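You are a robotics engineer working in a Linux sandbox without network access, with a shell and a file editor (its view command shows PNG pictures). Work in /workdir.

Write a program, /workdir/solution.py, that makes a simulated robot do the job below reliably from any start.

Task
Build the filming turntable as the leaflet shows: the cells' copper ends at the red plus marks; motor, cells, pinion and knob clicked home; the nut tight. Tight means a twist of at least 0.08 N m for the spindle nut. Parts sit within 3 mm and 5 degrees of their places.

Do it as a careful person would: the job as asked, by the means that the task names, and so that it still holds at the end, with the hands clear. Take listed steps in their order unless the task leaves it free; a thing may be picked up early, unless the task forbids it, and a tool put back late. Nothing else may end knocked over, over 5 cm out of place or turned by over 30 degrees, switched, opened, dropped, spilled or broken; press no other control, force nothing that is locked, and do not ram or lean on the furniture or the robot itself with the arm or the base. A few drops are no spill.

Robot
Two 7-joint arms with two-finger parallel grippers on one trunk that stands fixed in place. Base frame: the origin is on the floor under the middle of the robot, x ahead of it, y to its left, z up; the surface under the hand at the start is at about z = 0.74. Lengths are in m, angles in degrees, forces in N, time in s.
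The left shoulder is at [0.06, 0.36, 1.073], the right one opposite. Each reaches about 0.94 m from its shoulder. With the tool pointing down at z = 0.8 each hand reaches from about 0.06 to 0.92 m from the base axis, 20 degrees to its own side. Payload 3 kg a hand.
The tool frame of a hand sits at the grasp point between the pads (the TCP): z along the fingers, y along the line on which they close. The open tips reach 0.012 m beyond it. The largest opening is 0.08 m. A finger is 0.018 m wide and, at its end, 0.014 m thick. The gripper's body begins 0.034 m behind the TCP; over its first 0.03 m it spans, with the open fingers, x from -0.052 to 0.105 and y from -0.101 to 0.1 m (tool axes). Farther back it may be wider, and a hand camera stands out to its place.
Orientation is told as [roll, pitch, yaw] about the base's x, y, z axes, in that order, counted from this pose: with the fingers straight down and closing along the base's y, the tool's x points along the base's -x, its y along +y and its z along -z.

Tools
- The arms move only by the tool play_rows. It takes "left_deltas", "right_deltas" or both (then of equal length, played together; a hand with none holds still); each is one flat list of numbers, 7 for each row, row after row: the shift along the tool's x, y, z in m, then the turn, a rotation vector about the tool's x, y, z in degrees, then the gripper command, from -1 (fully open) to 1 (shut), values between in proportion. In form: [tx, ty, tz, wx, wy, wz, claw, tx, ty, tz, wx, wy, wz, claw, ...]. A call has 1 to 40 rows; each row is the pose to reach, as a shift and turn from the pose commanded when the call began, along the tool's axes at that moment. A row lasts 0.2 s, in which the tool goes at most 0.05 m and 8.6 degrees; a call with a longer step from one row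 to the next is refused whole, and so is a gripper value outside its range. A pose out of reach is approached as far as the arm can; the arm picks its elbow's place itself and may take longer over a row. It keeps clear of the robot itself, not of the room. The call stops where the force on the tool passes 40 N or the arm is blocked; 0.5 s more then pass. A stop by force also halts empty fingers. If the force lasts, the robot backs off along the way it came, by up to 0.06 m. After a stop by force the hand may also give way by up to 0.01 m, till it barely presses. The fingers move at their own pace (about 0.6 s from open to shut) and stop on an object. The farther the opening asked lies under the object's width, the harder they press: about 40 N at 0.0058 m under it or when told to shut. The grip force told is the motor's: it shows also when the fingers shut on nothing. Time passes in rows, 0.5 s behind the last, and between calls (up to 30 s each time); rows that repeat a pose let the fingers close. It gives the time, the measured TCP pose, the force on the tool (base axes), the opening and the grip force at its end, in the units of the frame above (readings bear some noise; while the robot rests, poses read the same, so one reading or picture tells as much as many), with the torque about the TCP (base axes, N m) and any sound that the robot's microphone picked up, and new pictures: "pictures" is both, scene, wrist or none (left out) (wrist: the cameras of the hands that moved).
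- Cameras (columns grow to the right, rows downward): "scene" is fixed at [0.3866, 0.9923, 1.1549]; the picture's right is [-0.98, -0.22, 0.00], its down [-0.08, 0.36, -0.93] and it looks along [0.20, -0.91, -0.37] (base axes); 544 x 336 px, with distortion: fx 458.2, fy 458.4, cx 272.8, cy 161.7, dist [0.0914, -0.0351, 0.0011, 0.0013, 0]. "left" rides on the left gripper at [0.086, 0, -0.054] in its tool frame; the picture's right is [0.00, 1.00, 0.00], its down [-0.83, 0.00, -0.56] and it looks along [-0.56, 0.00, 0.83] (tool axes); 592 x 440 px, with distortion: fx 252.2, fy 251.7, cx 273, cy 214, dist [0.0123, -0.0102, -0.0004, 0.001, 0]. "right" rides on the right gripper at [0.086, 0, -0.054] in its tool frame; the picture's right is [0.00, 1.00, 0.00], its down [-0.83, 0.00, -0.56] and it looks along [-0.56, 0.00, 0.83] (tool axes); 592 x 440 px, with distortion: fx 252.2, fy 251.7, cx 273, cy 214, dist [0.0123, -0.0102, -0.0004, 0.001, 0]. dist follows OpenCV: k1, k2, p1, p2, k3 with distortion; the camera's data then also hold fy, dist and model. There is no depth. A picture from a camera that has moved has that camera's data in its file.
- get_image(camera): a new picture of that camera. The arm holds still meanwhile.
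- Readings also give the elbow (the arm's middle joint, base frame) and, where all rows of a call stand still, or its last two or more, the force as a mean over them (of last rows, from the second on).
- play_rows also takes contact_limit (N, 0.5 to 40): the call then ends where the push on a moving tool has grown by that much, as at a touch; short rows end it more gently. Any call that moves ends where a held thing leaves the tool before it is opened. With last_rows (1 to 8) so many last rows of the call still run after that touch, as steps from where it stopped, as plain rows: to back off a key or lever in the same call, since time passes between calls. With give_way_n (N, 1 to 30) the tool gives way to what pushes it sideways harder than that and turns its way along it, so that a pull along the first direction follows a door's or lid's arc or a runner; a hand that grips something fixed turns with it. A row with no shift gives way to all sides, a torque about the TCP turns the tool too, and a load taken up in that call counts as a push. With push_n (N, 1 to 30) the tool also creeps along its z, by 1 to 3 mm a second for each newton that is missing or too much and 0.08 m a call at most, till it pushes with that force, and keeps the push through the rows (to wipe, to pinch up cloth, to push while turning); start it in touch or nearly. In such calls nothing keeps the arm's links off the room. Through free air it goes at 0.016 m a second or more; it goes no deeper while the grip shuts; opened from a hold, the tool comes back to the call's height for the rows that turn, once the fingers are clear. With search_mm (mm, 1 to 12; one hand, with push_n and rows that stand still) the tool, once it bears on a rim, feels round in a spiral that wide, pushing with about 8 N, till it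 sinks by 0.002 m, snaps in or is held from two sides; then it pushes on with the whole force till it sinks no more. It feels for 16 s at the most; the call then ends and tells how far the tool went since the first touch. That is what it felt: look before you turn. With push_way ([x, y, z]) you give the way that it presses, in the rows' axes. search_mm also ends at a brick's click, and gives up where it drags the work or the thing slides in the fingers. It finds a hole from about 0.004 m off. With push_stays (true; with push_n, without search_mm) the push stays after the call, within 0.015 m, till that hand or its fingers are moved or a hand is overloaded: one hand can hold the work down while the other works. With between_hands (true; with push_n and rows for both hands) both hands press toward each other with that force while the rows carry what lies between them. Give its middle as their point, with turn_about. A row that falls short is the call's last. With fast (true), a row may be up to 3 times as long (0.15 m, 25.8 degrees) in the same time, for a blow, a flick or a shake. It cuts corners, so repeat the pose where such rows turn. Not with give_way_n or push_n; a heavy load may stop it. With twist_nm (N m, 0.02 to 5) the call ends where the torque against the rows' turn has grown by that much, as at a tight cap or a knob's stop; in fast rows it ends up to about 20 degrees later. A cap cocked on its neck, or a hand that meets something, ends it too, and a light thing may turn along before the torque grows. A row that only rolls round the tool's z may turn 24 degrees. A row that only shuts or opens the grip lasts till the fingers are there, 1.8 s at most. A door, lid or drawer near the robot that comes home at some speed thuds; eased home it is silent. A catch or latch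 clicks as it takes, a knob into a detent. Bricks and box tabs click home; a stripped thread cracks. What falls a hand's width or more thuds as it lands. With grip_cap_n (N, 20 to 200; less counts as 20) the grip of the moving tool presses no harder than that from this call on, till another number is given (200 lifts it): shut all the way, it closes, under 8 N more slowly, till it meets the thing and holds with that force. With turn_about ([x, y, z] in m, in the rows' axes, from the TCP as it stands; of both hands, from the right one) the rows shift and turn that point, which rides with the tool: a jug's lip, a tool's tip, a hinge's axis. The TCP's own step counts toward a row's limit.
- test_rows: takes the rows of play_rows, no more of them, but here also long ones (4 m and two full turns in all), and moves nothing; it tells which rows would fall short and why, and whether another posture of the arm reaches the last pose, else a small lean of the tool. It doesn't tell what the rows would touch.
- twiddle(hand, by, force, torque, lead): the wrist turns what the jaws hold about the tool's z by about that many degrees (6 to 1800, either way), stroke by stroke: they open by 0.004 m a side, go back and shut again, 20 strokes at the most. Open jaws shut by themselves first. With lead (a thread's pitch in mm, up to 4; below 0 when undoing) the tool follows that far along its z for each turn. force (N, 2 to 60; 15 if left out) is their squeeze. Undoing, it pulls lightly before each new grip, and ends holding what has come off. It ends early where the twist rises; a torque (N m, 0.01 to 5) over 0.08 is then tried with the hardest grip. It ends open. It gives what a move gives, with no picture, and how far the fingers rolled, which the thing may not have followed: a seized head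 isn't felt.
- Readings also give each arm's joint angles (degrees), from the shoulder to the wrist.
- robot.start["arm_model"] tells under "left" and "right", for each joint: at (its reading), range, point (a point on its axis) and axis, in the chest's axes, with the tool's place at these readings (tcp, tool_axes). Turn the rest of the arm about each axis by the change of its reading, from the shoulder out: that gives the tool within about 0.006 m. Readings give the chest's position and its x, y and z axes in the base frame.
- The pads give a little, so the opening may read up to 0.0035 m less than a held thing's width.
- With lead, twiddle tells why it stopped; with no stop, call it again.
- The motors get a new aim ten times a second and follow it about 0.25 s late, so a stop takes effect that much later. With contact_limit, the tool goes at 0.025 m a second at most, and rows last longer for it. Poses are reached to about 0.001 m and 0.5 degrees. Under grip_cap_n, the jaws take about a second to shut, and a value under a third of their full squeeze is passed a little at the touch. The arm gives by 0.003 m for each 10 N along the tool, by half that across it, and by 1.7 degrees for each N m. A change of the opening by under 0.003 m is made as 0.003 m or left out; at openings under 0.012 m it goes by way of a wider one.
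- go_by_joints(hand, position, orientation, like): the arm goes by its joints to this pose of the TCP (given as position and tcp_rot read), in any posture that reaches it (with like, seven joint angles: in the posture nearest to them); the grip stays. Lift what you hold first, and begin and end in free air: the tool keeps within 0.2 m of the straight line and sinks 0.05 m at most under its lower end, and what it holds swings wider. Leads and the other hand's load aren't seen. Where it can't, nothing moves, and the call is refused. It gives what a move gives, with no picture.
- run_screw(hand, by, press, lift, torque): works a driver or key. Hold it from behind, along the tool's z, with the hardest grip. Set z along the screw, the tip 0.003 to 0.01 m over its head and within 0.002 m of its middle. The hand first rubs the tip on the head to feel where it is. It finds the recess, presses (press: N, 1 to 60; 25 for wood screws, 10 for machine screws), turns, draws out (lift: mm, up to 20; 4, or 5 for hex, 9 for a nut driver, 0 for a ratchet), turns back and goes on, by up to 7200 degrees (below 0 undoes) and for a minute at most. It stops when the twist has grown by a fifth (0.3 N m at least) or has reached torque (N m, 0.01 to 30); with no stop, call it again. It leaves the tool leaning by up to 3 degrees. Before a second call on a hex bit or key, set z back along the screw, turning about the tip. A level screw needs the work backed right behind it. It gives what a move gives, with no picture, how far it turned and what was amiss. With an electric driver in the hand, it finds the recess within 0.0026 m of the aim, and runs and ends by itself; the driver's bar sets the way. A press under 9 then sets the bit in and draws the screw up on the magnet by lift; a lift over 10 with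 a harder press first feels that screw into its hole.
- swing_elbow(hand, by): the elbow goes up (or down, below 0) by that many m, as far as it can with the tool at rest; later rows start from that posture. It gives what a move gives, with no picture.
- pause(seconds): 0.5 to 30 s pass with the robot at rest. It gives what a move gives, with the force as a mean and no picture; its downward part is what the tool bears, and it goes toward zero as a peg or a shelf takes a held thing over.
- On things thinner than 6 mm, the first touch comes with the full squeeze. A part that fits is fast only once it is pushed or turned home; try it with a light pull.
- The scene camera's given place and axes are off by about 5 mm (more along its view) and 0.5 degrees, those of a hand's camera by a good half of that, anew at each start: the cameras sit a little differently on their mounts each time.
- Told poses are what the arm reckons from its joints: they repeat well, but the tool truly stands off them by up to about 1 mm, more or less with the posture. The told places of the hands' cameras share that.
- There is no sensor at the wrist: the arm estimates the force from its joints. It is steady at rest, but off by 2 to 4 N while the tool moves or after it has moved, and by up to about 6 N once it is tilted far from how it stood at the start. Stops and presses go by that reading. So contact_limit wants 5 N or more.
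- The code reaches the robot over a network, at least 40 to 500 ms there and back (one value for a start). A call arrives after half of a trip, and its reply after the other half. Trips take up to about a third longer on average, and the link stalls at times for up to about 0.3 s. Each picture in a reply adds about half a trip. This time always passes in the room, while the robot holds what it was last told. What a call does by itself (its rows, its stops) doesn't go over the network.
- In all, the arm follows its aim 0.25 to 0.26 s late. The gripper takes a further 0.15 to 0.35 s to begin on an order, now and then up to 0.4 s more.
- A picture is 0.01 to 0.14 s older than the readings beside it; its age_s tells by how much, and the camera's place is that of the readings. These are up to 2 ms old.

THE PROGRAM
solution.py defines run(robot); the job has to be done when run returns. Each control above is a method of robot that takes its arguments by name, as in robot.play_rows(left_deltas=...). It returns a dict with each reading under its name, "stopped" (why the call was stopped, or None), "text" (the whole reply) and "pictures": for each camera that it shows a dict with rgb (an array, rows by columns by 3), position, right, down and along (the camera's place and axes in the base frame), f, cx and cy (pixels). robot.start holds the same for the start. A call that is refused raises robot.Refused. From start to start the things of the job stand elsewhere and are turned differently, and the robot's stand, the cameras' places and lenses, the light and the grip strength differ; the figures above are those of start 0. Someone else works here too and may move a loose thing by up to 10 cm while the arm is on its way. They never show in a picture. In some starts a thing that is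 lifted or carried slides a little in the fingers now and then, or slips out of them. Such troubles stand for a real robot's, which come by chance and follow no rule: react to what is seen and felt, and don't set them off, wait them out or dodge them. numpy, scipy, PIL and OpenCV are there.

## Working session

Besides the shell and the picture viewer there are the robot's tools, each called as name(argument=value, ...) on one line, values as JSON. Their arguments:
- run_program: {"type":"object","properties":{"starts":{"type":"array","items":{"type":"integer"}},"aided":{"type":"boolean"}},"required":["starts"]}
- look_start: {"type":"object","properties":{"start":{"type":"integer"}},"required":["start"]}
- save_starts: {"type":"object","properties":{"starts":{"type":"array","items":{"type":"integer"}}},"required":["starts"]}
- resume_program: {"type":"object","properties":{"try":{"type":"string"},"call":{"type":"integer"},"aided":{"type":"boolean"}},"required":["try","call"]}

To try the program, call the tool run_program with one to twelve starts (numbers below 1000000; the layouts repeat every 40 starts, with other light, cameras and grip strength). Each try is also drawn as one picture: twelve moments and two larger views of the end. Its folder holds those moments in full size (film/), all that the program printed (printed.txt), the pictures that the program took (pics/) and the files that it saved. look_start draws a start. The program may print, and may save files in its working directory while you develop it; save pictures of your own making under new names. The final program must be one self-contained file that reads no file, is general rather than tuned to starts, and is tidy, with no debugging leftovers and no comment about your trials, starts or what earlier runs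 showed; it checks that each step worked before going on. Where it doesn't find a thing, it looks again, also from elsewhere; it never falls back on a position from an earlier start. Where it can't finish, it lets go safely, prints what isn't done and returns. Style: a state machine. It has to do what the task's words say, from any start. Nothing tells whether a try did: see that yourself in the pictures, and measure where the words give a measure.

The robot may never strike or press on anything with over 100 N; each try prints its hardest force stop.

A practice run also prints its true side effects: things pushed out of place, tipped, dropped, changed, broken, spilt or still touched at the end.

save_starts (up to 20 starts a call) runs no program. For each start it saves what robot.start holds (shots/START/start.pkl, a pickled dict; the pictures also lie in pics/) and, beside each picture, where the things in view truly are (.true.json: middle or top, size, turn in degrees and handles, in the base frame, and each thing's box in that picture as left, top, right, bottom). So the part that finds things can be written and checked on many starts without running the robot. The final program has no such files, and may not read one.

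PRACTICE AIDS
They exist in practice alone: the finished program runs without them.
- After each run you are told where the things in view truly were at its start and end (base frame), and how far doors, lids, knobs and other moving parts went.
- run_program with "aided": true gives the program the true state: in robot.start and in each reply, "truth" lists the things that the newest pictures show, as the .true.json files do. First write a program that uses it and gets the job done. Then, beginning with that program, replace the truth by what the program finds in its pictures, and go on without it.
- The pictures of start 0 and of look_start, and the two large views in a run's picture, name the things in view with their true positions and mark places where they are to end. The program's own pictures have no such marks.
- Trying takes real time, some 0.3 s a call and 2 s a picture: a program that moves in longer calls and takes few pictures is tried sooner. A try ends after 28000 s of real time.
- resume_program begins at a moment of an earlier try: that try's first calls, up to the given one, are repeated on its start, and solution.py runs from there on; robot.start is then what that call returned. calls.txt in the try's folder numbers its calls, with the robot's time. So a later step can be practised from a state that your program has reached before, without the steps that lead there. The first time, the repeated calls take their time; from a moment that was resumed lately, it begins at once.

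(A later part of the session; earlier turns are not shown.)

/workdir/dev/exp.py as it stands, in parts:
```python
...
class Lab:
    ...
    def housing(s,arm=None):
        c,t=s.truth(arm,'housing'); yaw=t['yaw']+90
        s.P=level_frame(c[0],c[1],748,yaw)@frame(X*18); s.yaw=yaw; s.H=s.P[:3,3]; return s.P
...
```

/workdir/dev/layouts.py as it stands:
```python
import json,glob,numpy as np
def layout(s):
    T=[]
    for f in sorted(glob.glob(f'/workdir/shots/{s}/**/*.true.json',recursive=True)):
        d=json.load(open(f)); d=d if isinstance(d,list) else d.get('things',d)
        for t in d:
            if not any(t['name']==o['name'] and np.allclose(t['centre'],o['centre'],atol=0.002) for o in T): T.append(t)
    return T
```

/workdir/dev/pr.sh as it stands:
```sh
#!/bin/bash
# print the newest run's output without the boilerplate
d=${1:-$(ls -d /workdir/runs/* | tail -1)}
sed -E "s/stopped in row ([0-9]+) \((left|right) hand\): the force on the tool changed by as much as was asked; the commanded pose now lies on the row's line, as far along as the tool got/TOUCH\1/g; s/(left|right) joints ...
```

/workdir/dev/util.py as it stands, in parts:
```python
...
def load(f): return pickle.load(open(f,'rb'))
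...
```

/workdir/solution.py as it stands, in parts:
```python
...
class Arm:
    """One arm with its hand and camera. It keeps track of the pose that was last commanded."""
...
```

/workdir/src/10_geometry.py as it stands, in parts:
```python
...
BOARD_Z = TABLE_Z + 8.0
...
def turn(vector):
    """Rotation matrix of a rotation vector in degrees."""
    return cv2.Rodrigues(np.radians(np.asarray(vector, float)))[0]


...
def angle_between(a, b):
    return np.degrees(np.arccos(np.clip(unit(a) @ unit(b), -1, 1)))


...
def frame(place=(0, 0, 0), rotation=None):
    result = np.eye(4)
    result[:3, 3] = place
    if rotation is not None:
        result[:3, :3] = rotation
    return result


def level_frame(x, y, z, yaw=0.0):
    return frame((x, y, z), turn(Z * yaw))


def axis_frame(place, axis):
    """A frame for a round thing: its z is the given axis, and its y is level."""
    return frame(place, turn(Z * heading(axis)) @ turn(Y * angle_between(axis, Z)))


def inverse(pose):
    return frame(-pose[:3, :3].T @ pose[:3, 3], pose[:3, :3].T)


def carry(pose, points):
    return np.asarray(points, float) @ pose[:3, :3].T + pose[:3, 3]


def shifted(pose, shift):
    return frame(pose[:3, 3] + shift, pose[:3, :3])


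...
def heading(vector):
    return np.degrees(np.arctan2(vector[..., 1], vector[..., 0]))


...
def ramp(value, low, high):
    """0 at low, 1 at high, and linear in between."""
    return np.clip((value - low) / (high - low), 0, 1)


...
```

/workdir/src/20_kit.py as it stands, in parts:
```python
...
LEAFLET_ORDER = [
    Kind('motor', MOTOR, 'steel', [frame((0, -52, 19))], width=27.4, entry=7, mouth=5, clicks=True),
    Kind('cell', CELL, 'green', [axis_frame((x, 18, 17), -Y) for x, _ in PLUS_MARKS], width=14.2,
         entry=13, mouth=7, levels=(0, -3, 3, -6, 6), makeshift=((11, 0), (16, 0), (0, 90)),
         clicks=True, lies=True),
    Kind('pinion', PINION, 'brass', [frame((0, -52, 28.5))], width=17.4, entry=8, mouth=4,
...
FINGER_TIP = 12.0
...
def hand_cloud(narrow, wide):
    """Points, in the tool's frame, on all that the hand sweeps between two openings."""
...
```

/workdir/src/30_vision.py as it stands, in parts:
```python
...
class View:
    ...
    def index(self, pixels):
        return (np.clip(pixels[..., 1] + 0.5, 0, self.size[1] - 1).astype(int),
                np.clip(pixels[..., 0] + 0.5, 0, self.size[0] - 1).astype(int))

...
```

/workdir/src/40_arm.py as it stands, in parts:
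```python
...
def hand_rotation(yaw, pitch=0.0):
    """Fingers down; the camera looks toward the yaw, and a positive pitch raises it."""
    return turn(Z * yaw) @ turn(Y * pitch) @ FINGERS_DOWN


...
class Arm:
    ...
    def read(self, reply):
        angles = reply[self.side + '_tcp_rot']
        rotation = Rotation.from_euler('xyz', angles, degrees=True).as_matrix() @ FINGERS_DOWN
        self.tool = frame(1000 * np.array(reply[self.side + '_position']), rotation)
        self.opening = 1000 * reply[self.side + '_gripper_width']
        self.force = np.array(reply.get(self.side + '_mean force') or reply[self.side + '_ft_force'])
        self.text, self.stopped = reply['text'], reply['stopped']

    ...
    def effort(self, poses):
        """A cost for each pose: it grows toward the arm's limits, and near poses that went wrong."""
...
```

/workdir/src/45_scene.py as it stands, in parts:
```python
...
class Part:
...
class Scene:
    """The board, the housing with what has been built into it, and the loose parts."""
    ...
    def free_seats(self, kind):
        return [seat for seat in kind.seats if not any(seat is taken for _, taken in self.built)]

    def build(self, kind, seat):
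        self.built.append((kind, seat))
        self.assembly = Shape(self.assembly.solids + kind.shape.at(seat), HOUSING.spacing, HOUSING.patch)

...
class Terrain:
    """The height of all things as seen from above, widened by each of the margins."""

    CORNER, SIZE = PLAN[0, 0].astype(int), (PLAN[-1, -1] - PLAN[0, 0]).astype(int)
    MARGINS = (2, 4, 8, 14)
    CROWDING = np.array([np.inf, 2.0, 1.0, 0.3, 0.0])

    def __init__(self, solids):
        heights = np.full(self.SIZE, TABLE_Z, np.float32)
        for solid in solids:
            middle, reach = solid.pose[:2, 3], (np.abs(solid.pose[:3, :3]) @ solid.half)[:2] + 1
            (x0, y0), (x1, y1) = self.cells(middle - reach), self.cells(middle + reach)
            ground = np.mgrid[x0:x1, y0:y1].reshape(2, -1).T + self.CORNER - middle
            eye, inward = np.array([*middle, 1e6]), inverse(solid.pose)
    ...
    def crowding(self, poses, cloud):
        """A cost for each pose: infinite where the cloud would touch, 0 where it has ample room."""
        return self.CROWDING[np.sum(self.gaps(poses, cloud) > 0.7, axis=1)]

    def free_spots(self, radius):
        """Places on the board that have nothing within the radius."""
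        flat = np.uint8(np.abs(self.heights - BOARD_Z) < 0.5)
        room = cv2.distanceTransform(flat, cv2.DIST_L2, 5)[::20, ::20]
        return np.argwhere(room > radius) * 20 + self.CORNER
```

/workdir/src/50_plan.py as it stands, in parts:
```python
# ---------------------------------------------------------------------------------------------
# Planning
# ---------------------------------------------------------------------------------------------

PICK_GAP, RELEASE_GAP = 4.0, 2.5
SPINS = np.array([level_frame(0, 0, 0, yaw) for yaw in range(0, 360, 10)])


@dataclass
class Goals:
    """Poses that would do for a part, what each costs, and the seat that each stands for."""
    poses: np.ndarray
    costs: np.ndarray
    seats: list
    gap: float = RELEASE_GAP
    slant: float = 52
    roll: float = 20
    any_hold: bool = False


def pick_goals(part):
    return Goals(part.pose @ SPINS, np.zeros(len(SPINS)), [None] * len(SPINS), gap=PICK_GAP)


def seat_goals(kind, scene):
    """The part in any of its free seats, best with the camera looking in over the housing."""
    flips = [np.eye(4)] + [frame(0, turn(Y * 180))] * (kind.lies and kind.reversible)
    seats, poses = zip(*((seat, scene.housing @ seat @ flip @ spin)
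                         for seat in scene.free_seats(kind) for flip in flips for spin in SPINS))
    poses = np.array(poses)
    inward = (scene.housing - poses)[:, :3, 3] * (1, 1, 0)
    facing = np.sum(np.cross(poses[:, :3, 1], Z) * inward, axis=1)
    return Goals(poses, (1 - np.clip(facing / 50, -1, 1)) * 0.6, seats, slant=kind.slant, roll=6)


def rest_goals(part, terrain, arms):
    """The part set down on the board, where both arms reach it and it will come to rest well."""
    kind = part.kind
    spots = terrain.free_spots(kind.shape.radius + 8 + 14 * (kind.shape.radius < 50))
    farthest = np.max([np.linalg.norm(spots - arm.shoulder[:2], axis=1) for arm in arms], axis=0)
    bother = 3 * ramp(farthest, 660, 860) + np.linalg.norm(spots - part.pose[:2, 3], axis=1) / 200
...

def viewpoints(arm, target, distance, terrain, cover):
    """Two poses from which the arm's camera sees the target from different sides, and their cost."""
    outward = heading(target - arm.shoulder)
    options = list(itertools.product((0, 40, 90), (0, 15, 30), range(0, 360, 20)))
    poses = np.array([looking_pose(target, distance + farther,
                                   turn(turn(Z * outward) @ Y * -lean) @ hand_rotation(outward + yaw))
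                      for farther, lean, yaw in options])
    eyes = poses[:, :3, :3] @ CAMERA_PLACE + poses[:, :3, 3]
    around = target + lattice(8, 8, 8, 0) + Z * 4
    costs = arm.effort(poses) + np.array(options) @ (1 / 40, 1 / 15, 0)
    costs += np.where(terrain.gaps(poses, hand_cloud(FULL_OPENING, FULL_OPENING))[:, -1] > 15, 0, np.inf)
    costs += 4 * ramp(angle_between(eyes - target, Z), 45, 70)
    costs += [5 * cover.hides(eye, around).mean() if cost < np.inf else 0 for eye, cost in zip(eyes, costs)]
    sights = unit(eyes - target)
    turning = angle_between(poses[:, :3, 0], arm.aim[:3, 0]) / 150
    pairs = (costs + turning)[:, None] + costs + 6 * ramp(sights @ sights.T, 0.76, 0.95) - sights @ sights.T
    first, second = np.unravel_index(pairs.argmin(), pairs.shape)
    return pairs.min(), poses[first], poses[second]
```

View /workdir/tmp/a.png

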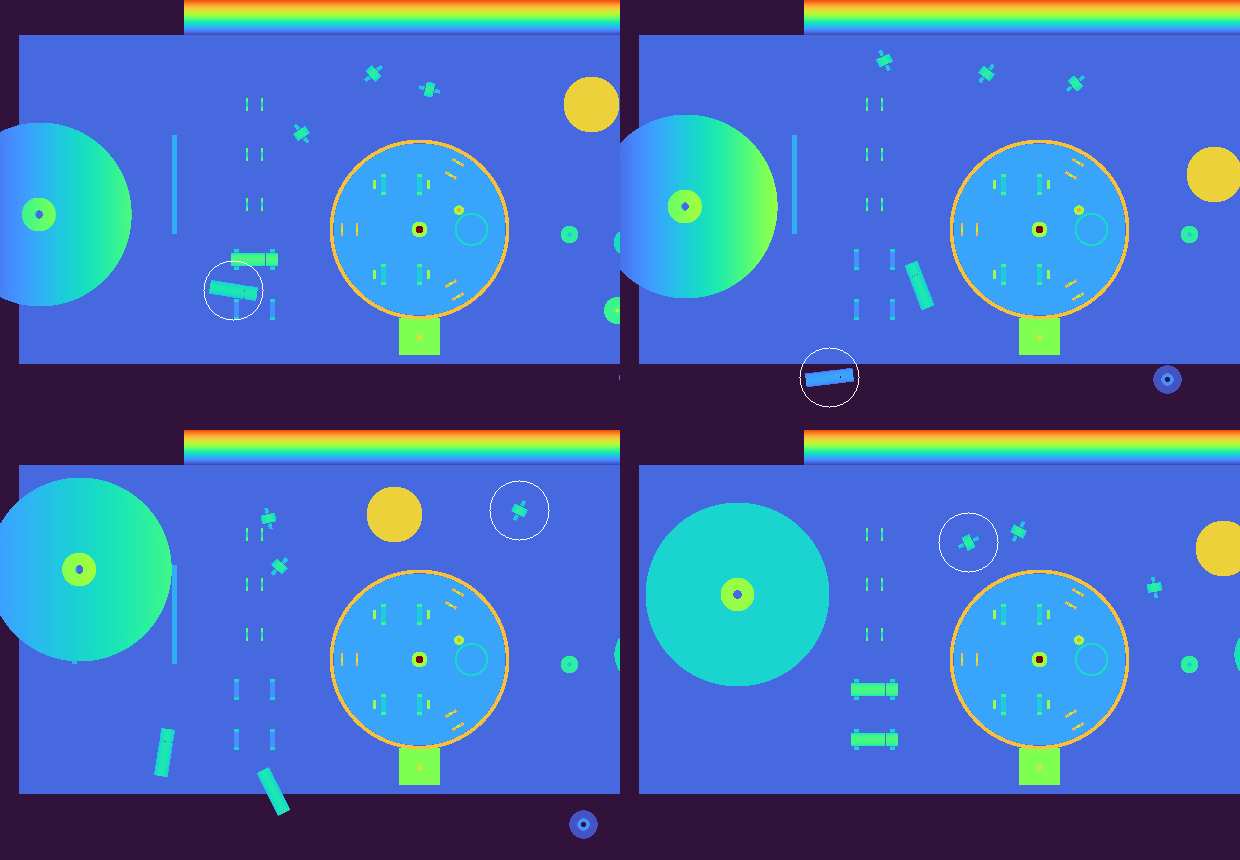

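```bash
cd /workdir && python3 - <<'EOF'
s=open('src/50_plan.py').read()
tail=s[s.index('def viewpoints'):]
new='''# ---------------------------------------------------------------------------------------------
# Planning
# ---------------------------------------------------------------------------------------------

PICK_GAP, RELEASE_GAP = 4.0, 2.5
SPINS = np.array([level_frame(0, 0, 0, yaw) for yaw in range(0, 360, 10)])


@dataclass
class Hold:
    """A way to hold a part: the tool's pose in the part's frame, and the width between the pads."""
    pose: np.ndarray
    width: float
    cost: float = 0.0


@dataclass
class Goals:
    """Poses that would do for a part, what each costs, and the seat that each stands for."""
    poses: np.ndarray
    costs: np.ndarray
    seats: list
    gap: float = RELEASE_GAP
    slant: float = 52
    roll: float = 20


@dataclass
class Plan:
    cost: float
    arm: Arm
    hold: Hold
    grasp: np.ndarray           # the tool's pose at the pick
    goal: np.ndarray            # the tool's pose at the end
    seat: np.ndarray            # None where the part is only set down


@lru_cache(maxsize=None)
def holds(kind, makeshift=False):
    """The holds square across a part, and on request those that only serve to shift it."""
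    grips = [(level, 0, 0, 0.2 * rank) for rank, level in enumerate(kind.levels)]
    if makeshift:
        grips += [(sign * level, sign * skew, side, 1.5 + abs(side) / 4) for level, skew in kind.makeshift
                  for sign in (-1, 1) for side in ((0, -5, 5) if skew else (0,))]
    found = []
    for (level, skew, side, cost), pitch in itertools.product(grips, range(-180, 180, 5)):
        cos, sin = np.cos(np.radians(pitch)), abs(np.sin(np.radians(pitch)))
        if skew and (sin < 0.7 or pitch % 10):
            continue
        deepest = (level - kind.floor - 9 * sin) / cos if cos > 0.6 else 7
        rotation = turn(X * skew) @ hand_rotation(0, pitch)
        width = round(np.ptp(kind.shape.cloud @ rotation[:, 1])) if skew else kind.width
        found += [Hold(frame(Z * level + rotation @ (side, 0, beyond - FINGER_TIP), rotation), width,
                       cost + 0.3 * (7 - beyond))
                  for beyond in sorted({min(option, deepest) for option in (7, 5.5, 4, 2)})
                  if beyond >= 3.5 * sin * sin]
    return found


def efforts(arm, hold, goals):
    """What each goal costs with this hold, apart from crowding."""
    tools = goals.poses @ hold.pose
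    lean = angle_between(tools[:, :3, 2], -Z)
    roll = np.abs(90 - angle_between(tools[:, :3, 1], Z))
    fits = (lean <= goals.slant) & (roll <= goals.roll)
    costs = np.full(len(tools), np.inf)
    if fits.any():
        costs[fits] = (goals.costs + lean / 15 + roll / 8)[fits] + arm.effort(tools[fits])
    return costs


def best_goal(arm, hold, goals, terrain, bound=np.inf):
    """The cost and the index of the best goal for this hold, or (inf, None)."""
    costs, cloud = efforts(arm, hold, goals), hand_cloud(hold.width, hold.width + 2 * goals.gap)
    best, order = (np.inf, None), np.argsort(costs)
    for first in range(0, len(order), 8):
        batch = order[first:first + 8]
        batch = batch[costs[batch] < min(bound, best[0])]
        if not len(batch):
            break
        totals = costs[batch] + terrain.crowding(goals.poses[batch] @ hold.pose, cloud)
        if totals.min() < best[0]:
            best = totals.min(), batch[totals.argmin()]
    return best


def pick_goals(pose):
    return Goals(pose @ SPINS, np.zeros(len(SPINS)), [None] * len(SPINS), gap=PICK_GAP)


def seat_goals(kind, scene):
    """The part in any of its free seats, best with the camera looking in over the housing."""
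    flips = [np.eye(4)] + [frame(0, turn(Y * 180))] * (kind.lies and kind.reversible)
    seats, poses = zip(*((seat, scene.housing @ seat @ flip @ spin)
                         for seat in scene.free_seats(kind) for flip in flips for spin in SPINS))
    poses = np.array(poses)
    inward = (scene.housing - poses)[:, :3, 3] * (1, 1, 0)
    facing = np.sum(np.cross(poses[:, :3, 1], Z) * inward, axis=1)
    return Goals(poses, (1 - np.clip(facing / 50, -1, 1)) * 0.6, seats, slant=kind.slant, roll=6)


def resting_pose(kind, spot, yaw, tilt):
    attitude = level_frame(0, 0, 0, yaw) @ frame(0, turn(Y * tilt))
    return shifted(attitude, (*spot, BOARD_Z - carry(attitude, kind.shape.cloud)[:, 2].min()))


def rest_goals(part, seats, terrain, arms):
    """The part set down on the board; the costs include those of taking it on to a seat."""
    kind, onward = part.kind, []
    for arm in arms:
        best = np.inf, None
        for hold in holds(kind):
            cost = hold.cost + best_goal(arm, hold, seats, terrain, best[0] - hold.cost)[0]
            best = (cost, hold) if cost < best[0] else best
        onward += [(arm, *best)] if best[1] else []

    def later(pose):
        return min((cost + best_goal(arm, hold, pick_goals(pose), terrain)[0] for arm, cost, hold in onward),
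                   default=np.inf)

    spots = terrain.free_spots(kind.shape.radius + 8 + 14 * (kind.shape.radius < 50))
    farthest = np.max([np.linalg.norm(spots - arm.shoulder[:2], axis=1) for arm in arms], axis=0)
    bother = 3 * ramp(farthest, 660, 860) + np.linalg.norm(spots - part.pose[:2, 3], axis=1) / 300
    chosen = []
    for k in np.argsort(bother):
        if len(chosen) < 12 and all(np.linalg.norm(spots[k] - spots[other]) > 45 for other in chosen):
            chosen.append(k)

    # A part that is let go at a slant falls level; one that should stand may be laid down as a last resort.
    tilts = {tilt: abs(abs(tilt) - 90) / 8 + 12 * (not kind.lies)
             for tilt in range(-180, 180, 10) if abs(abs(tilt) - 90) <= 30}
    tilts.update({} if kind.lies else {tilt: abs(tilt) / 8 for tilt in range(-40, 41, 10)})
    poses, costs = [], []
    for k in chosen:
        standing = 0 if kind.lies else later(resting_pose(kind, spots[k], 0, 0))
        for yaw in range(0, 360, 20):
            lying = {side: later(resting_pose(kind, spots[k], yaw, 90 * side)) if kind.lies else 0
                     for side in (-1, 1)}
            poses += [resting_pose(kind, spots[k], yaw, tilt) for tilt in tilts]
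            costs += [bother[k] / 3 + cost + standing + lying[1 if tilt > 0 else -1] for tilt, cost in tilts.items()]
    return Goals(np.reshape(poses, (-1, 4, 4)), np.array(costs), [None] * len(poses))


def plan_move(part, arms, candidates, goals, terrain, bound=40):
    """The easiest way for one of the arms to take the part to one of the goals, or None."""
    picks, least_goal, best = pick_goals(part.pose), goals.costs.min(initial=np.inf), None
    options = [(hold.cost + 0.5 * arm.parked + efforts(arm, hold, picks).min(), arm, hold)
               for arm in arms for hold in candidates]
    for least, arm, hold in sorted(options, key=lambda option: option[0]):
        if least + least_goal >= bound:
            break
        cost = hold.cost + 0.5 * arm.parked
        pick_cost, pick = best_goal(arm, hold, picks, terrain, bound - cost - least_goal)
        if pick is not None:
            goal_cost, goal = best_goal(arm, hold, goals, terrain, bound - cost - pick_cost)
            if cost + pick_cost + goal_cost < bound:
                bound = cost + pick_cost + goal_cost
                best = Plan(bound, arm, hold, picks.poses[pick] @ hold.pose, goals.poses[goal] @ hold.pose,
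                            goals.seats[goal])
    return best


def plan_part(part, scene, arms, patience):
    """Takes the part to its seat, or first to a better place if that saves more than the patience."""
    terrain, seats = scene.terrain(part), seat_goals(part.kind, scene)
    direct = plan_move(part, arms, holds(part.kind), seats, terrain)
    if direct and direct.cost < 5 + patience:
        return direct
    rests = rest_goals(part, seats, terrain, arms)
    return plan_move(part, arms, holds(part.kind, True), rests, terrain,
                     direct.cost - patience if direct else 40) or direct


'''
open('src/50_plan.py','w').write(new+tail)
EOF
cat > dev/plans.py <<'EOF'
exec(open('/workdir/dev/vis.py').read())
from layouts import layout
class Fake:
    def __init__(s,st): s.start=st
def scene_of(s):
    T=layout(s); H=[t for t in T if 'housing' in t['name']][0]['centre']; H=frame((H[0]*1000+18,H[1]*1000,748))
    sc=Scene(shifted(H,X*30),H)
    for t in T:
        for k in LEAFLET_ORDER:
            if t['name'].endswith(k.name):
                c=np.array(t['centre'])*1000
                if k.lies: ax=turn(Z*t['yaw'])@X
                else:
                    b=c-sc.board[:3,3]; out=-X if b[0]<-150 else Y*np.sign(b[1])
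                    ax=turn(np.cross(Z,out)*t['tilt'])@Z
                sc.loose.append(Part(k,axis_frame(c,ax)))
    return sc
for s in map(int,sys.argv[1:]) if len(sys.argv)>1 else range(40):
    st=pickle.load(open(f'/workdir/shots/{s}/start.pkl','rb')); arms=[Arm(Fake(st),x) for x in ('left','right')]
    sc=scene_of(s); row=[]; t0=time.time()
    for k in LEAFLET_ORDER:
        for part in [p for p in sc.loose if p.kind is k]:
            txt=''
            for n in range(4):
                p=plan_part(part,sc,arms,n)
                if p is None or p.seat is not None: break
                txt+='(%s%.0f/%.0f)'%(p.arm.side[0],p.cost,angle_between(p.grasp[:3,2],-Z))
                P=p.goal@inverse(p.hold.pose); part.pose=resting_pose(k,P[:2,3],heading(P[:3,2]),90*k.lies)
            if txt or not p or p.cost>6.5: row.append(k.name[:3]+txt+(':%s%.1f/%.0f/%.0f'%(p.arm.side[0],p.cost,angle_between(p.grasp[:3,2],-Z),angle_between(p.goal[:3,2],-Z)) if p else ':FAIL'))
            if p:
                for a in arms: a.parked=a is not p.arm
            sc.build(k,p.seat if p and p.seat is not None else sc.free_seats(k)[0]); sc.loose.remove(part)
    print(s,' '.join(row),'%.0fs'%(time.time()-t0),flush=True)
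EOF
(OMP_NUM_THREADS=1 python3 dev/plans.py $(seq 0 19) > tmp/p1.txt &  OMP_NUM_THREADS=1 python3 dev/plans.py $(seq 20 39) > tmp/p2.txt; wait); cat tmp/p1.txt tmp/p2.txt
```

```text
0 lar(r5/0):l2.0/0/0 rol(l9/20):l2.0/0/0 rol(l4/0):l2.3/0/0 nut(r7/29):l1.4/0/0 8s
1 cel:FAIL rol(l7/0):l2.3/0/0 rol:l10.9/15/15 7s
2 rol(l7/0):l2.6/0/0 rol:r9.4/15/15 rol:FAIL 8s
3 cel:l7.1/18/15 rol(l10/20):r2.0/0/0 rol(l7/0):l4.4/0/0 6s
4 rol(l9/10):r2.5/0/0 rol(l8/0):l5.2/0/0 8s
5 cel:FAIL rol(l6/0):r2.5/0/0 rol(l8/0):r3.7/0/0 8s
6 cel:FAIL rol(r9/10):r2.5/0/0 6s
7 cel:FAIL rol(l7/0):r2.0/0/0 rol(r6/0):r2.3/0/0 8s
8 cel:r6.9/15/15 rol(l5/0):r2.5/0/0 rol(r10/15):r2.3/0/0 8s
9 cel:r8.6/15/15 cel:l9.5/10/10 rol(l12/20):r2.0/0/0 rol(r14/30):r2.8/0/0 rol(l5/0):l2.8/0/0 10s
10 cel:FAIL rol:l7.0/10/10 rol(l10/10):l4.6/0/0 nut(r6/5):l1.5/0/0 pli:l6.6/25/25 8s
11 cel:r8.5/15/15 cel:FAIL rol(l9/20):r2.8/0/0 rol(l5/0):r2.8/0/0 8s
12 cel:FAIL rol(l6/0):r2.7/0/0 kno(l9/50):r0.3/0/0 10s
13 rol(l7/0):l3.4/0/0 6s
14 rol(r7/10):r2.0/0/0 rol(l9/20):r3.1/0/0 7s
15 cel:FAIL rol(l5/0):r2.5/0/0 rol(l5/0):r2.3/0/0 8s
16 rol(l6/0):r2.2/0/0 rol(l6/0):l2.6/0/0 8s
17 cel:l8.7/15/15 rol(l8/10):r2.5/0/0 rol:l6.6/5/5 9s
18 cel:FAIL rol(l5/0):r2.0/0/0 8s
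19 rol(r5/0):l2.5/0/0 rol(l6/0):r3.2/0/0 8s
20 cel:r7.7/15/15 rol(l10/20):r2.5/0/0 7s
21 cel:FAIL rol(r6/0):r2.0/0/0 rol(r9/0):r2.3/0/0 9s
22 cel:FAIL rol(r10/20):r2.0/0/0 rol:l7.1/10/10 rol:FAIL 9s
23 rol(l5/0):l2.6/0/0 rol(r9/20):r2.5/0/0 rol:FAIL nut(r7/10):l2.0/0/0 8s
24 rol(l4/0):r2.1/0/0 rol(l11/20):l2.6/0/0 rol:FAIL 7s
25 cel:FAIL cel:l6.8/15/15 rol(l9/10):r3.3/0/0 9s
26 cel:r9.0/10/10 cel:FAIL rol(l5/0):r2.0/0/0 rol(l5/0):l2.5/0/0 rol:l7.0/10/10 9s
27 cel:FAIL cel:FAIL rol(l6/0):l3.4/0/0 7s
28 cel:r9.4/15/15 cel:FAIL rol(l7/0):l2.4/0/0 8s
29 cel:l7.8/15/15 lar:r6.7/15/15 rol(l10/25):l2.3/0/0 rol:FAIL 9s
30 cel:r8.5/14/10 rol(l7/10):r2.5/0/0 rol(l8/0):r2.7/0/0 10s
31 rol:l6.6/5/5 rol:l6.6/10/10 kno(l9/50):l0.3/0/0 nut(r5/0):l1.4/0/0 7s
32  5s
33 rol:l8.7/10/10 5s
34 rol:l6.6/10/10 rol(l4/0):l2.3/0/0 rol:FAIL kno(l8/50):l0.3/0/0 nut(r6/5):l1.4/0/0 pli(r5/15):l0.7/0/0 10s
35 rol(l7/10):r2.0/0/0 rol(l6/0):l2.5/0/0 7s
36 rol(r7/10):r2.5/0/0 rol(l6/0):r2.7/0/0 8s
37 rol(l12/20):r2.4/0/0 rol:l8.1/0/0 rol:FAIL pli:l8.3/25/25 7s
38 rol(l4/0):l2.5/0/0 rol(l9/20):r3.2/0/0 5s
39 cel:l9.6/20/20 rol(l18/30):l4.0/0/0 rol:FAIL nut(r9/15):r2.6/0/0 8s
```

```bash
cd /workdir && cat > dev/why.py <<'EOF'
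src=open('/workdir/dev/plans.py').read().replace("if p is None or p.seat is not None: break","""if p is None:
                    ter=sc.terrain(part); G=seat_goals(k,sc); R=rest_goals(part,G,ter,arms)
                    print(k.name,part.pose[:3,3]-sc.board[:3,3],'rests',len(R.costs),np.isfinite(R.costs).sum(),R.costs.min(initial=99), 'spots',np.unique((R.poses[:,:2,3]-sc.board[:2,3]).round(),axis=0).tolist())
                    for a in arms:
                        b=min(((h.cost+best_goal(a,h,G,ter)[0],i) for i,h in enumerate(holds(k)))); print(a.side,b,holds(k)[b[1]].pose[:3].round(2).tolist())
                if p is None or p.seat is not None: break""")
exec(src)
EOF
python3 dev/why.py 1 2
```

```text
cell [-116.  133.    7.] rests 3024 0 99.0 spots [[-105.0, -115.0], [-105.0, 245.0], [-105.0, 325.0], [-85.0, -275.0], [-65.0, 285.0], [-45.0, -315.0], [35.0, -135.0], [75.0, -295.0], [75.0, -95.0], [75.0, 105.0], [115.0, -135.0], [115.0, 65.0]]
left (np.float64(2.8339999999999996), 56) [[0.26, 0.0, 0.97, -6.28], [0.0, 1.0, 0.0, 0.0], [-0.97, 0.0, 0.26, -1.68]]
right (np.float64(6.100631960627099), 453) [[0.17, 0.0, -0.98, 4.92], [0.0, 1.0, 0.0, 0.0], [0.98, 0.0, 0.17, -3.87]]
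1 cel:FAIL rol(l7/0):l2.3/0/0 rol:l10.9/15/15 9s
roller [121.  73.   8.] rests 3024 0 99.0 spots [[-125.0, -155.0], [-125.0, -95.0], [-125.0, 85.0], [-125.0, 225.0], [-65.0, -175.0], [-65.0, 225.0], [35.0, 105.0], [75.0, -75.0], [75.0, 65.0], [95.0, 5.0], [115.0, 105.0], [115.0, 205.0]]
left (np.float64(4.745388926930021), 196) [[0.09, 0.0, -1.0, 4.98], [0.0, 1.0, 0.0, 0.0], [1.0, 0.0, 0.09, -0.44]]
right (np.float64(3.3993581681689253), 196) [[0.09, 0.0, -1.0, 4.98], [0.0, 1.0, 0.0, 0.0], [1.0, 0.0, 0.09, -0.44]]
2 rol(l7/0):l2.6/0/0 rol:r9.4/15/15 rol:FAIL 9s
```

```bash
cd /workdir && python3 - <<'EOF'
s=open('src/50_plan.py').read()
s=s.replace('''            best = (cost, hold) if cost < best[0] else best
''','''            if cost < best[0] and clears_board(kind, hold):
                best = cost, hold
''').replace("terrain.free_spots(kind.shape.radius + 8 + 14 * (kind.shape.radius < 50))","terrain.free_spots(kind.shape.radius + 12)")
s=s.replace('''def rest_goals(''','''def clears_board(kind, hold):
    tools = resting_pose(kind, (0, 0), 0, 90 * kind.lies) @ SPINS @ hold.pose
    cloud = hand_cloud(hold.width, hold.width + 2 * PICK_GAP)
    return (cloud @ tools[:, 2, :3].T + tools[:, 2, 3]).min(axis=0).max() > BOARD_Z + 0.8


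def rest_goals(''')
open('src/50_plan.py','w').write(s)
EOF
(OMP_NUM_THREADS=1 python3 dev/plans.py $(seq 0 19) > tmp/p1.txt &  OMP_NUM_THREADS=1 python3 dev/plans.py $(seq 20 39) > tmp/p2.txt; wait); cat tmp/p1.txt tmp/p2.txt
```

```text
0 lar(r5/0):l2.0/0/0 rol(l9/20):l2.0/0/0 rol(l4/0):l2.3/0/0 nut(r7/29):l1.4/0/0 9s
1 cel(l8/0):l4.8/15/15 rol(l7/0):l2.3/0/0 rol(l11/20):l4.3/0/0 8s
2 rol(l7/0):l2.6/0/0 rol:r9.4/15/15 rol(l11/20):r3.4/0/0 9s
3 cel:l7.1/18/15 rol(l10/20):r2.1/0/0 rol(l8/0):l4.5/0/0 7s
4 rol(l9/10):l2.5/0/0 rol(l7/0):l4.5/0/0 8s
5 cel:FAIL rol(l6/0):l2.4/0/0 rol(l7/0):l3.4/0/0 10s
6 cel(r6/0):r4.7/15/15 rol(r8/10):r2.5/0/0 9s
7 cel(l8/0):l4.8/15/15 rol(l7/0):r2.0/0/0 rol(r5/0):r2.3/0/0 11s
8 cel(r7/0):l4.8/15/15 rol(l5/0):r2.5/0/0 rol(r10/25):r2.3/0/0 9s
9 cel(l6/0):l4.8/15/15 cel(l8/0):l5.7/15/15 rol(l12/20):r2.3/0/0 rol(r14/30):r2.8/0/0 rol(l5/0):l3.1/0/0 12s
10 cel(l8/0):l5.1/15/15 rol:l7.0/10/10 rol(l10/10):l4.5/0/0 nut(r6/5):l1.5/0/0 pli:l6.6/25/25 10s
11 cel(r5/0):l4.8/15/15 cel(l10/0):l5.7/15/15 rol(l9/20):r2.8/0/0 rol(l5/0):r2.8/0/0 11s
12 cel(l8/0):l4.8/15/15 rol(l6/0):r2.0/0/0 rol(r5/0):l2.5/0/0 rol(l5/0):r3.2/0/0 kno(l9/50):r0.3/0/0 11s
13 cel(l5/0):l4.3/15/15 rol(l7/0):l3.4/0/0 7s
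14 rol(r7/10):r2.0/0/0 rol(l9/20):r2.8/0/0 6s
15 cel(l6/0):l5.2/15/15 rol(l5/0):r2.5/0/0 rol(l5/0):r2.3/0/0 7s
16 rol(l6/0):r2.2/0/0 rol(l6/0):l2.5/0/0 8s
17 cel(l7/0):l5.0/15/15 rol(l9/10):r2.5/0/0 rol(l5/0):r3.4/0/0 10s
18 cel(l8/0):l5.1/15/15 rol(l5/0):r2.0/0/0 8s
19 rol(r5/0):l2.5/0/0 rol(l6/0):r3.2/0/0 9s
20 cel(l6/0):l4.8/15/15 rol(l11/20):r2.8/0/0 9s
21 cel(r7/0):l5.2/15/15 rol(r6/0):r2.0/0/0 rol(r10/0):r2.3/0/0 10s
22 cel(l6/0):l4.8/15/15 cel(l8/0):l5.0/15/15 rol(r10/20):r2.0/0/0 rol:l7.1/10/10 rol(l7/0):r4.2/0/0 11s
23 rol(l5/0):l2.6/0/0 rol(r9/20):r2.5/0/0 rol(l12/10):r3.5/0/0 nut(r7/10):l2.1/0/0 10s
24 rol(l5/0):l2.6/0/0 rol(l11/20):r2.5/0/0 rol(l11/20):r3.4/0/0 8s
25 cel(l10/0):l4.8/15/15 rol(l9/10):r3.3/0/0 13s
26 cel(l6/0):l4.8/15/15 cel(l7/0):l4.3/15/15 rol(l5/0):r2.0/0/0 rol(l5/0):l2.5/0/0 rol:l7.0/10/10 12s
27 cel(l6/0):l4.8/15/15 cel(l6/0):l4.3/15/15 rol(l6/0):l3.4/0/0 9s
28 cel(l7/0):l5.1/15/15 cel(l8/0):l4.6/15/15 rol(l7/0):l2.5/0/0 10s
29 cel(l7/0):l4.4/15/15 lar:r6.7/15/15 rol(l10/25):l2.3/0/0 rol(l12/25):l4.3/0/0 10s
30 cel(r7/0):l4.8/15/15 rol(l7/10):l2.5/0/0 rol(l7/0):r3.2/0/0 9s
31 rol:l6.6/5/5 rol:l6.6/10/10 kno(l9/50):l0.3/0/0 nut(r5/0):l1.4/0/0 8s
32  5s
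33 rol:l8.7/10/10 5s
34 rol:l6.6/10/10 rol(l4/0):l2.3/0/0 rol(l12/30):l4.3/0/0 kno(l8/50):l0.3/0/0 nut(r6/5):l1.4/0/0 pli(r5/15):l0.6/0/0 10s
35 rol(l7/10):r2.0/0/0 rol(l5/0):l2.5/0/0 8s
36 cel(r5/0):l4.8/15/15 rol(r7/10):l2.5/0/0 rol(l6/0):r3.2/0/0 8s
37 rol(l12/20):r2.4/0/0 rol:l8.1/0/0 rol(r21/40):l7.5/5/5 pli:l8.3/25/25 9s
38 rol(l4/0):l2.5/0/0 rol(l9/20):r3.2/0/0 5s
39 cel:l9.6/20/20 rol(l18/30):l4.0/0/0 rol(r19/30):r5.3/0/0 nut(r8/15):r2.7/0/0 10s
```

```bash
cd /workdir && sed -i 's/makeshift=((11, 0), (16, 0), (0, 90))/makeshift=((11, 0), (15, 0), (19, 0), (0, 90))/' src/20_kit.py && sed -i 's/MARGINS = (2, 4, 8, 14)/MARGINS = (1, 2, 4, 8, 14)/; s/CROWDING = np.array(\[np.inf, 2.0/CROWDING = np.array([np.inf, 7.0, 2.0/' src/45_scene.py && python3 dev/plans.py 5; dev/pr.sh runs/012_start8 | cut -c1-260 | head -70; dev/pr.sh runs/016_start8 | cut -c1-420 | head -30
```

```text
5 cel(l9/0):l4.7/5/5 rol(l6/0):l2.4/0/0 rol(l7/0):l3.4/0/0 9s
grip motor [-121.1 -202.3   20.1] F [0.1 1.  0. ] w 26.4  
   in hand [-0.3 -0.4  7.1] 0 w 26.4
down 3 0 [  3.3 -52.2  31.6] F [-1.4 -0.4 -0.2] w 26.4 TOUCH11  TOUCH11
   truth motor (([  4., -52.,  25.]), 'tilt', 0, 'yaw', -4.0) [(([ 0.,  0., 32.]), -90.0, 0)]
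down 2 0 [  1.5 -51.9  31.4] F [-3.   0.2  0.8] w 26.4 TOUCH10  TOUCH10
   truth motor (([  2., -52.,  25.]), 'tilt', 0, 'yaw', -4.0) [(([ 0.,  0., 32.]), -90.0, 0)]
down 0 2 [  0.3 -50.1  31.8] F [-1.4  1.3 -0.7] w 26.4 TOUCH11  TOUCH11
   truth motor (([  1., -50.,  25.]), 'tilt', 0, 'yaw', -4.0) [(([ 0.,  0., 32.]), -90.0, 0)]
down 1 0 [  0.3 -52.   30.2] F [0.1 1.3 0.5] w 26.4 TOUCH12  TOUCH12
   truth motor (([  0., -52.,  23.]), 'tilt', 1, 'yaw', -4.0) [(([ 0.,  0., 32.]), -90.0, 0)]
down 0 0 [  0.3 -52.   29.9] F [-0.4 -0.6  0.7] w 26.4 TOUCH10  TOUCH10
   truth motor (([  0., -52.,  23.]), 'tilt', 1, 'yaw', -4.0) [(([ 0.,  0., 32.]), -90.0, 0)]
push 6 [  0.5 -52.1  27.4] F [-2.3 -0.   3.6] w 26.4  
push 10 [  0.6 -52.1  27.3] F [-4.6 -1.   9.1] w 26.4  
push 15 [  0.8 -52.   27.1] F [-7.2 -2.4 14.6] w 26.4  
push 20 [  0.3 -51.8  24.6] F [-8.  -3.6 18. ] w 26.4   heard: snap
push 25 [  0.4 -51.8  24.6] F [-8.9 -6.  23.8] w 26.4  
   truth motor (([  0., -52.,  19.]), 'tilt', 0, 'yaw', -3.0) [(([ 0.,  0., 32.]), -90.0, 0)]
pull [  0.4 -51.7  24.6] F [-6.3 -4.3 17.4] w 26.4  
   truth motor (([  0., -52.,  19.]), 'tilt', 0, 'yaw', -3.0) [(([ 0.,  0., 32.]), -90.0, 0)]
open [  0.4 -51.8  24.6] F [ 0.6 -0.2  1.5] w 33.4  
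   truth motor (([  0., -52.,  19.]), 'tilt', 0, 'yaw', -3.0) [(([ 0.,  0., 32.]), -90.0, 0)]
push [ 0.2 -1.1 76.5] F [-0.   0.3  3.6] w 25.0
twiddle 180 t=426.7 [-0.7  0.7 75.7] F [-1.6  0.1 -1.2] w 39.2 fingers rolled: 180.0 strokes: 2
[-0.1, 0.1, -60.1] [0.03, -0.08, 0.04] ['left_mean force', 'right_mean force', 'fingers rolled', 'strokes']
   truth nut (([ 0. , -0.4, 68. ]), 'tilt', 0, 'yaw', 61.0) [(([ 0. ,  0.6, 32. ]), -92.0, 0)]
time_s: 426.7
left_position: [0.3297, 0.3692, 1.001]
left_tcp_rot: [0.2, 0.1, 0.0]
left_ft_force: [1.0, -1.5, 0.6]
left_mean force: [1.0, -1.43, 0.66]
left_torque: [0.18, 0.13, -0.03]
left_gripper_width: 0.0496
left_grasp_force: 0.0
left_joint angles: [28.8, -56.9, -33.7, 169.9, -30.9, 65.6, 22.7]
left_elbow: [-0.117, 0.5099, 1.3029]
right_position: [0.6223, -0.0059, 0.8237]
right_tcp_rot: [-0.1, 0.1, -60.1]
right_ft_force: [-1.6, -0.2, -1.1]
right_mean force: [-1.62, 0.13, -1.23]
right_torque: [0.03, -0.08, 0.04]
right_gripper_width: 0.0392
right_grasp_force: 0.1
right_joint angles: [35.0, 39.0, -3.1, 100.1, 3.2, 41.1, 90.3]
right_elbow: [0.2781, -0.2129, 1.2668]
chest position: [-0.0001, -0.0, 1.0729]
chest axes: [[1.0, 0.0, 0.0], [0.0, 1.0, 0.0], [0.0, 0.0, 1.0]]
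fingers rolled: 180.0
strokes: 2
twiddle 360 t=455.4 [ 0.2 -0.6 74.7] F [ 0.7  0.7 -0. ] w 39.2 fingers rolled: 360.0 strokes: 3
[-0.1, 0.0, -60.3] [-0.12, -0.01, -0.1] ['left_mean force', 'right_mean force', 'fingers rolled', 'strokes']
   truth nut (([ 0. , -0.4, 67. ]), 'tilt', 0, 'yaw', 61.0) [(([ 0. ,  0.6, 32. ]), -92.0, 0)]
```

```bash
cd /workdir && dev/pr.sh runs/013_start8 | grep -v truth | cut -c1-200 | tail -32; dev/pr.sh runs/014_start8 | grep -v truth | cut -c1-300 | head -30; dev/pr.sh runs/017_start8 | grep -v truth | cut -c1-260 | head -40
```

```text
grip cell [-29.1 165.   15.9] F [-1.4 -1.   0.3] w 13.0  
   in hand [ 1.3 -0.1  4.9] 5 w 13.0
down 2 0 z 4.0 [-43.5  17.8  26. ] F [-0.7 -1.6 -1.8] w 13.0 TOUCH16  TOUCH16
down 0 3 z 12.5 [-44.4  19.8  34.5] F [ 0.5 -1.4 -0.9] w 13.0 TOUCH5  TOUCH5
down 0 1.5 z 4.5 [-44.7  18.2  26.5] F [ 0.3 -2.4  1.8] w 13.0 TOUCH16  TOUCH16
down 0 0 z 3.1 [-44.4  18.2  25.1] F [ 0.  -1.3 -2.8] w 13.0 TOUCH17  TOUCH17
push 6 [-44.3  17.9  22.1] F [-2.7  0.3  4.2] w 13.0   heard: snap
open [-44.4  18.   22.1] F [-0.2 -1.4 -1.4] w 22.0  
up [-44.9  17.6  69.1] F [-0.3 -2.7 -0.4] w 22.0  
grip pinion [  -5.4 -149.6   19.3] F [ 0.  -0.7 -0.2] w 16.2  
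   in hand [0.1 0.1 8.2] 0 w 16.2
down 2 0 z 7.4 [  1.9 -51.3  44.1] F [-1.5 -1.4  0.2] w 16.2 TOUCH11  TOUCH11
down 0 1.2 z 6.1 [  0.3 -51.3  42.8] F [-0.5  0.5 -1.8] w 16.2 TOUCH12  TOUCH12
down 0 0 z 0.9 [  0.7 -51.5  37.6] F [-0.6  0.2  0.1] w 16.2 TOUCH17  TOUCH17
push 6 [  0.8 -51.4  37.5] F [-3.  -1.1  5.6] w 16.2  
push 10 [  0.8 -51.4  37.4] F [-4.8 -2.1  9.4] w 16.2  
push 15 [  0.9 -51.4  37.3] F [-6.9 -3.2 14.2] w 16.2  
push 20 [  0.5 -51.5  36.1] F [-9.3 -4.2 19.1] w 16.2   heard: snap
open [  0.5 -51.6  36.1] F [-2.1  0.7  1.6] w 25.2  
up [  0.4 -51.2  77. ] F [-0.6  2.4 -0.8] w 25.2  
grip cell [-151.8  176.2    8.9] F [ 0.2 -0.6 -1.4] w 13.0
   in hand [-0.3  0.2  5.6] 17 w 13.0
down z 3.6 [45.8 20.5 26.1] F [ 0.3 -3.3  0.8] w 13.0 stopped in row 20 (left hand): the
search z 0.1 t 2.4 [45.4 20.4 22.6] F [-1.5 -2.3  6.5] w 13.0 the left tool went since the first touch: [-0.0002, 0.0, -0.003] heard: snap stopped in row 4 (left hand): it sank and bears again, or is held from two sides; the commanded pose is now the measured one
open [45.4 20.4 22.6] F [ 0.3 -2.6  0.1] w 22.0
up [45.6 20.7 71.7] F [-0.4 -2.9 -1.6] w 22.0
grip small gear [ -70.4 -241.1   19.2] F [-3.1  1.2 -0.8] w 11.6
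   in hand [ 0.1  0.3 13. ] 0 w 11.6
down z 0.4 [ 20.3 -38.2  43.4] F [-1.9 -0.9  1.5] w 11.6
search z 0.3 t 6.5 [ 15.6 -42.   43.3] F [-0.8 -0.6  7.3] w 11.4 the right tool went since the first touch: [-0.0048, -0.0039, -0.0001] stopped in row 4 (right hand): it sank and bears again, or is held from two sides; the commanded pose is now the measured one
open [ 15.8 -42.2  43.3] F [-0.6  1.  -1.4] w 22.4
up [ 16.1 -42.8  93.4] F [-1.3  1.   0.8] w 22.4
grip large gear [  68.5 -299.6   19.9] F [-0.8  0.8  2.6] w 21.8
   in hand [-0.1 -0.6 12.9] 0 w 21.8
down z 41.3 [-1.3  2.3 85.2] F [-2.8  0.2 -0.6] w 21.8 stopped in row 10 (right hand): th
search z 0.2 t 5.7 [-2.9 -1.  44.1] F [-0.9 -0.2  5.1] w 21.6 the right tool went since the first touch: [-0.0016, -0.0031, -0.041] stopped in row 4 (right hand): it sank and bears again, or is held from two sides; the commanded pose is now the measured one
open [-2.9 -1.  44.1] F [-0.7 -0.2  0.7] w 33.6
up [-2.8 -1.6 94.3] F [-0.3  2.2 -0.5] w 33.6
shut [ 0.4 -0.6 68.8] F [-1.7 -0.4 -1.6] w 24.0
push [ 0.5 -0.6 68.8] F [-8.  -5.  14.3] w 24.0
twist 0.08 [ 0.6 -0.4 68.6] F [-1.7  0.2  0.6] w 24.0 stopped in row 2 (right hand): the torque grew by the amount asked; the commanded pose is now the measured one
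     [0.06, -0.04, 0.12] [-0.1, 0.0, 59.9] [-0.13, -0.07, -0.03] [-0.12, -0.06, -0.02]
twist 0.12 [ 0.5 -0.2 68.1] F [-1.2 -0.5 -0.6] w 24.2 stopped in row 2 (right hand): the torque grew by the amount asked; the commanded pose is now the measured one
     [-0.2, -0.04, 0.17] [-0.3, -0.2, 59.3] [-0.04, -0.04, -0.05] [-0.04, -0.05, -0.03]
twist 0.16 [ 0.6  0.  67.9] F [-1.5  0.4  2.3] w 24.2 stopped in row 2 (right hand): the torque grew by the amount asked; the commanded pose is now the measured one
     [-0.17, 0.0, 0.11] [-0.6, -0.4, 58.9] [-0.06, -0.12, 0.02] [-0.05, -0.1, 0.02]
twist 0.2 [ 0.7  0.1 67.9] F [-1.5  2.4  1.7] w 24.2 stopped in row 2 (right hand): the torque grew by the amount asked; the commanded pose is now the measured one
     [-0.13, -0.04, 0.19] [-0.6, -0.6, 58.8] [-0.24, -0.13, 0.04] [-0.21, -0.12, 0.07]
twist 0.3 [ 2.5  1.4 67.9] F [-1.4 -0.1  2.1] w 25.0 stopped in row 13 (right hand): the torque grew by the amount asked; the commanded pose is now the measured one
     [-0.26, -0.07, 0.19] [-0.3, -0.9, 41.2] [-0.18, -0.09, 0.18] [-0.17, -0.07, 0.17]
twist 0.45 [ 7.9  1.4 67.7] F [ 7.8 -1.9 13. ] w 24.6
     [-0.26, 0.04, 0.2] [0.2, -1.6, 12.0] [-0.33, 0.1, 0.31] [-0.3, 0.11, 0.28]
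twist 0.7 [11.5 -0.2 66.4] F [-1.  -2.   0.7] w 0.0 stopped in row 17 (right hand): the held thing left the tool; the commanded pose is now the measured one
     [-0.18, 0.19, 0.21] [0.2, -1.1, -10.7] [0.02, -0.07, 0.09] [0.04, -0.09, 0.08]
twist 1.0 [14.8 -3.9 66.4] F [ -1.7 -11.   14.5] w 0.0
     [-0.19, -0.14, 0.17] [0.4, -1.0, -40.5] [-0.36, 0.05, 0.19] [-0.33, 0.03, 0.18]
open [15.  -3.6 66.4] F [-1.   1.9  0.8] w 40.0
up [ 14.5  -3.8 109.5] F [-0.3  1.1  0.6] w 40.0
grip plinth [ 146.1 -212.3   30.1] F [-2.1  0.6  1.1] w 55.2
   in hand [-0.6 -0.  14.7] 0 w 55.199999999999996
down z -2.2 [-0.6  0.3 72.5] F [-0.6  1.8 -0.2] w 55.2
open [-0.6  0.3 72.6] F [-0.6  1.8  0.2] w 76.2
up [  0.    0.7 122.3] F [-1.1  0.  -0.2] w 76.2
```

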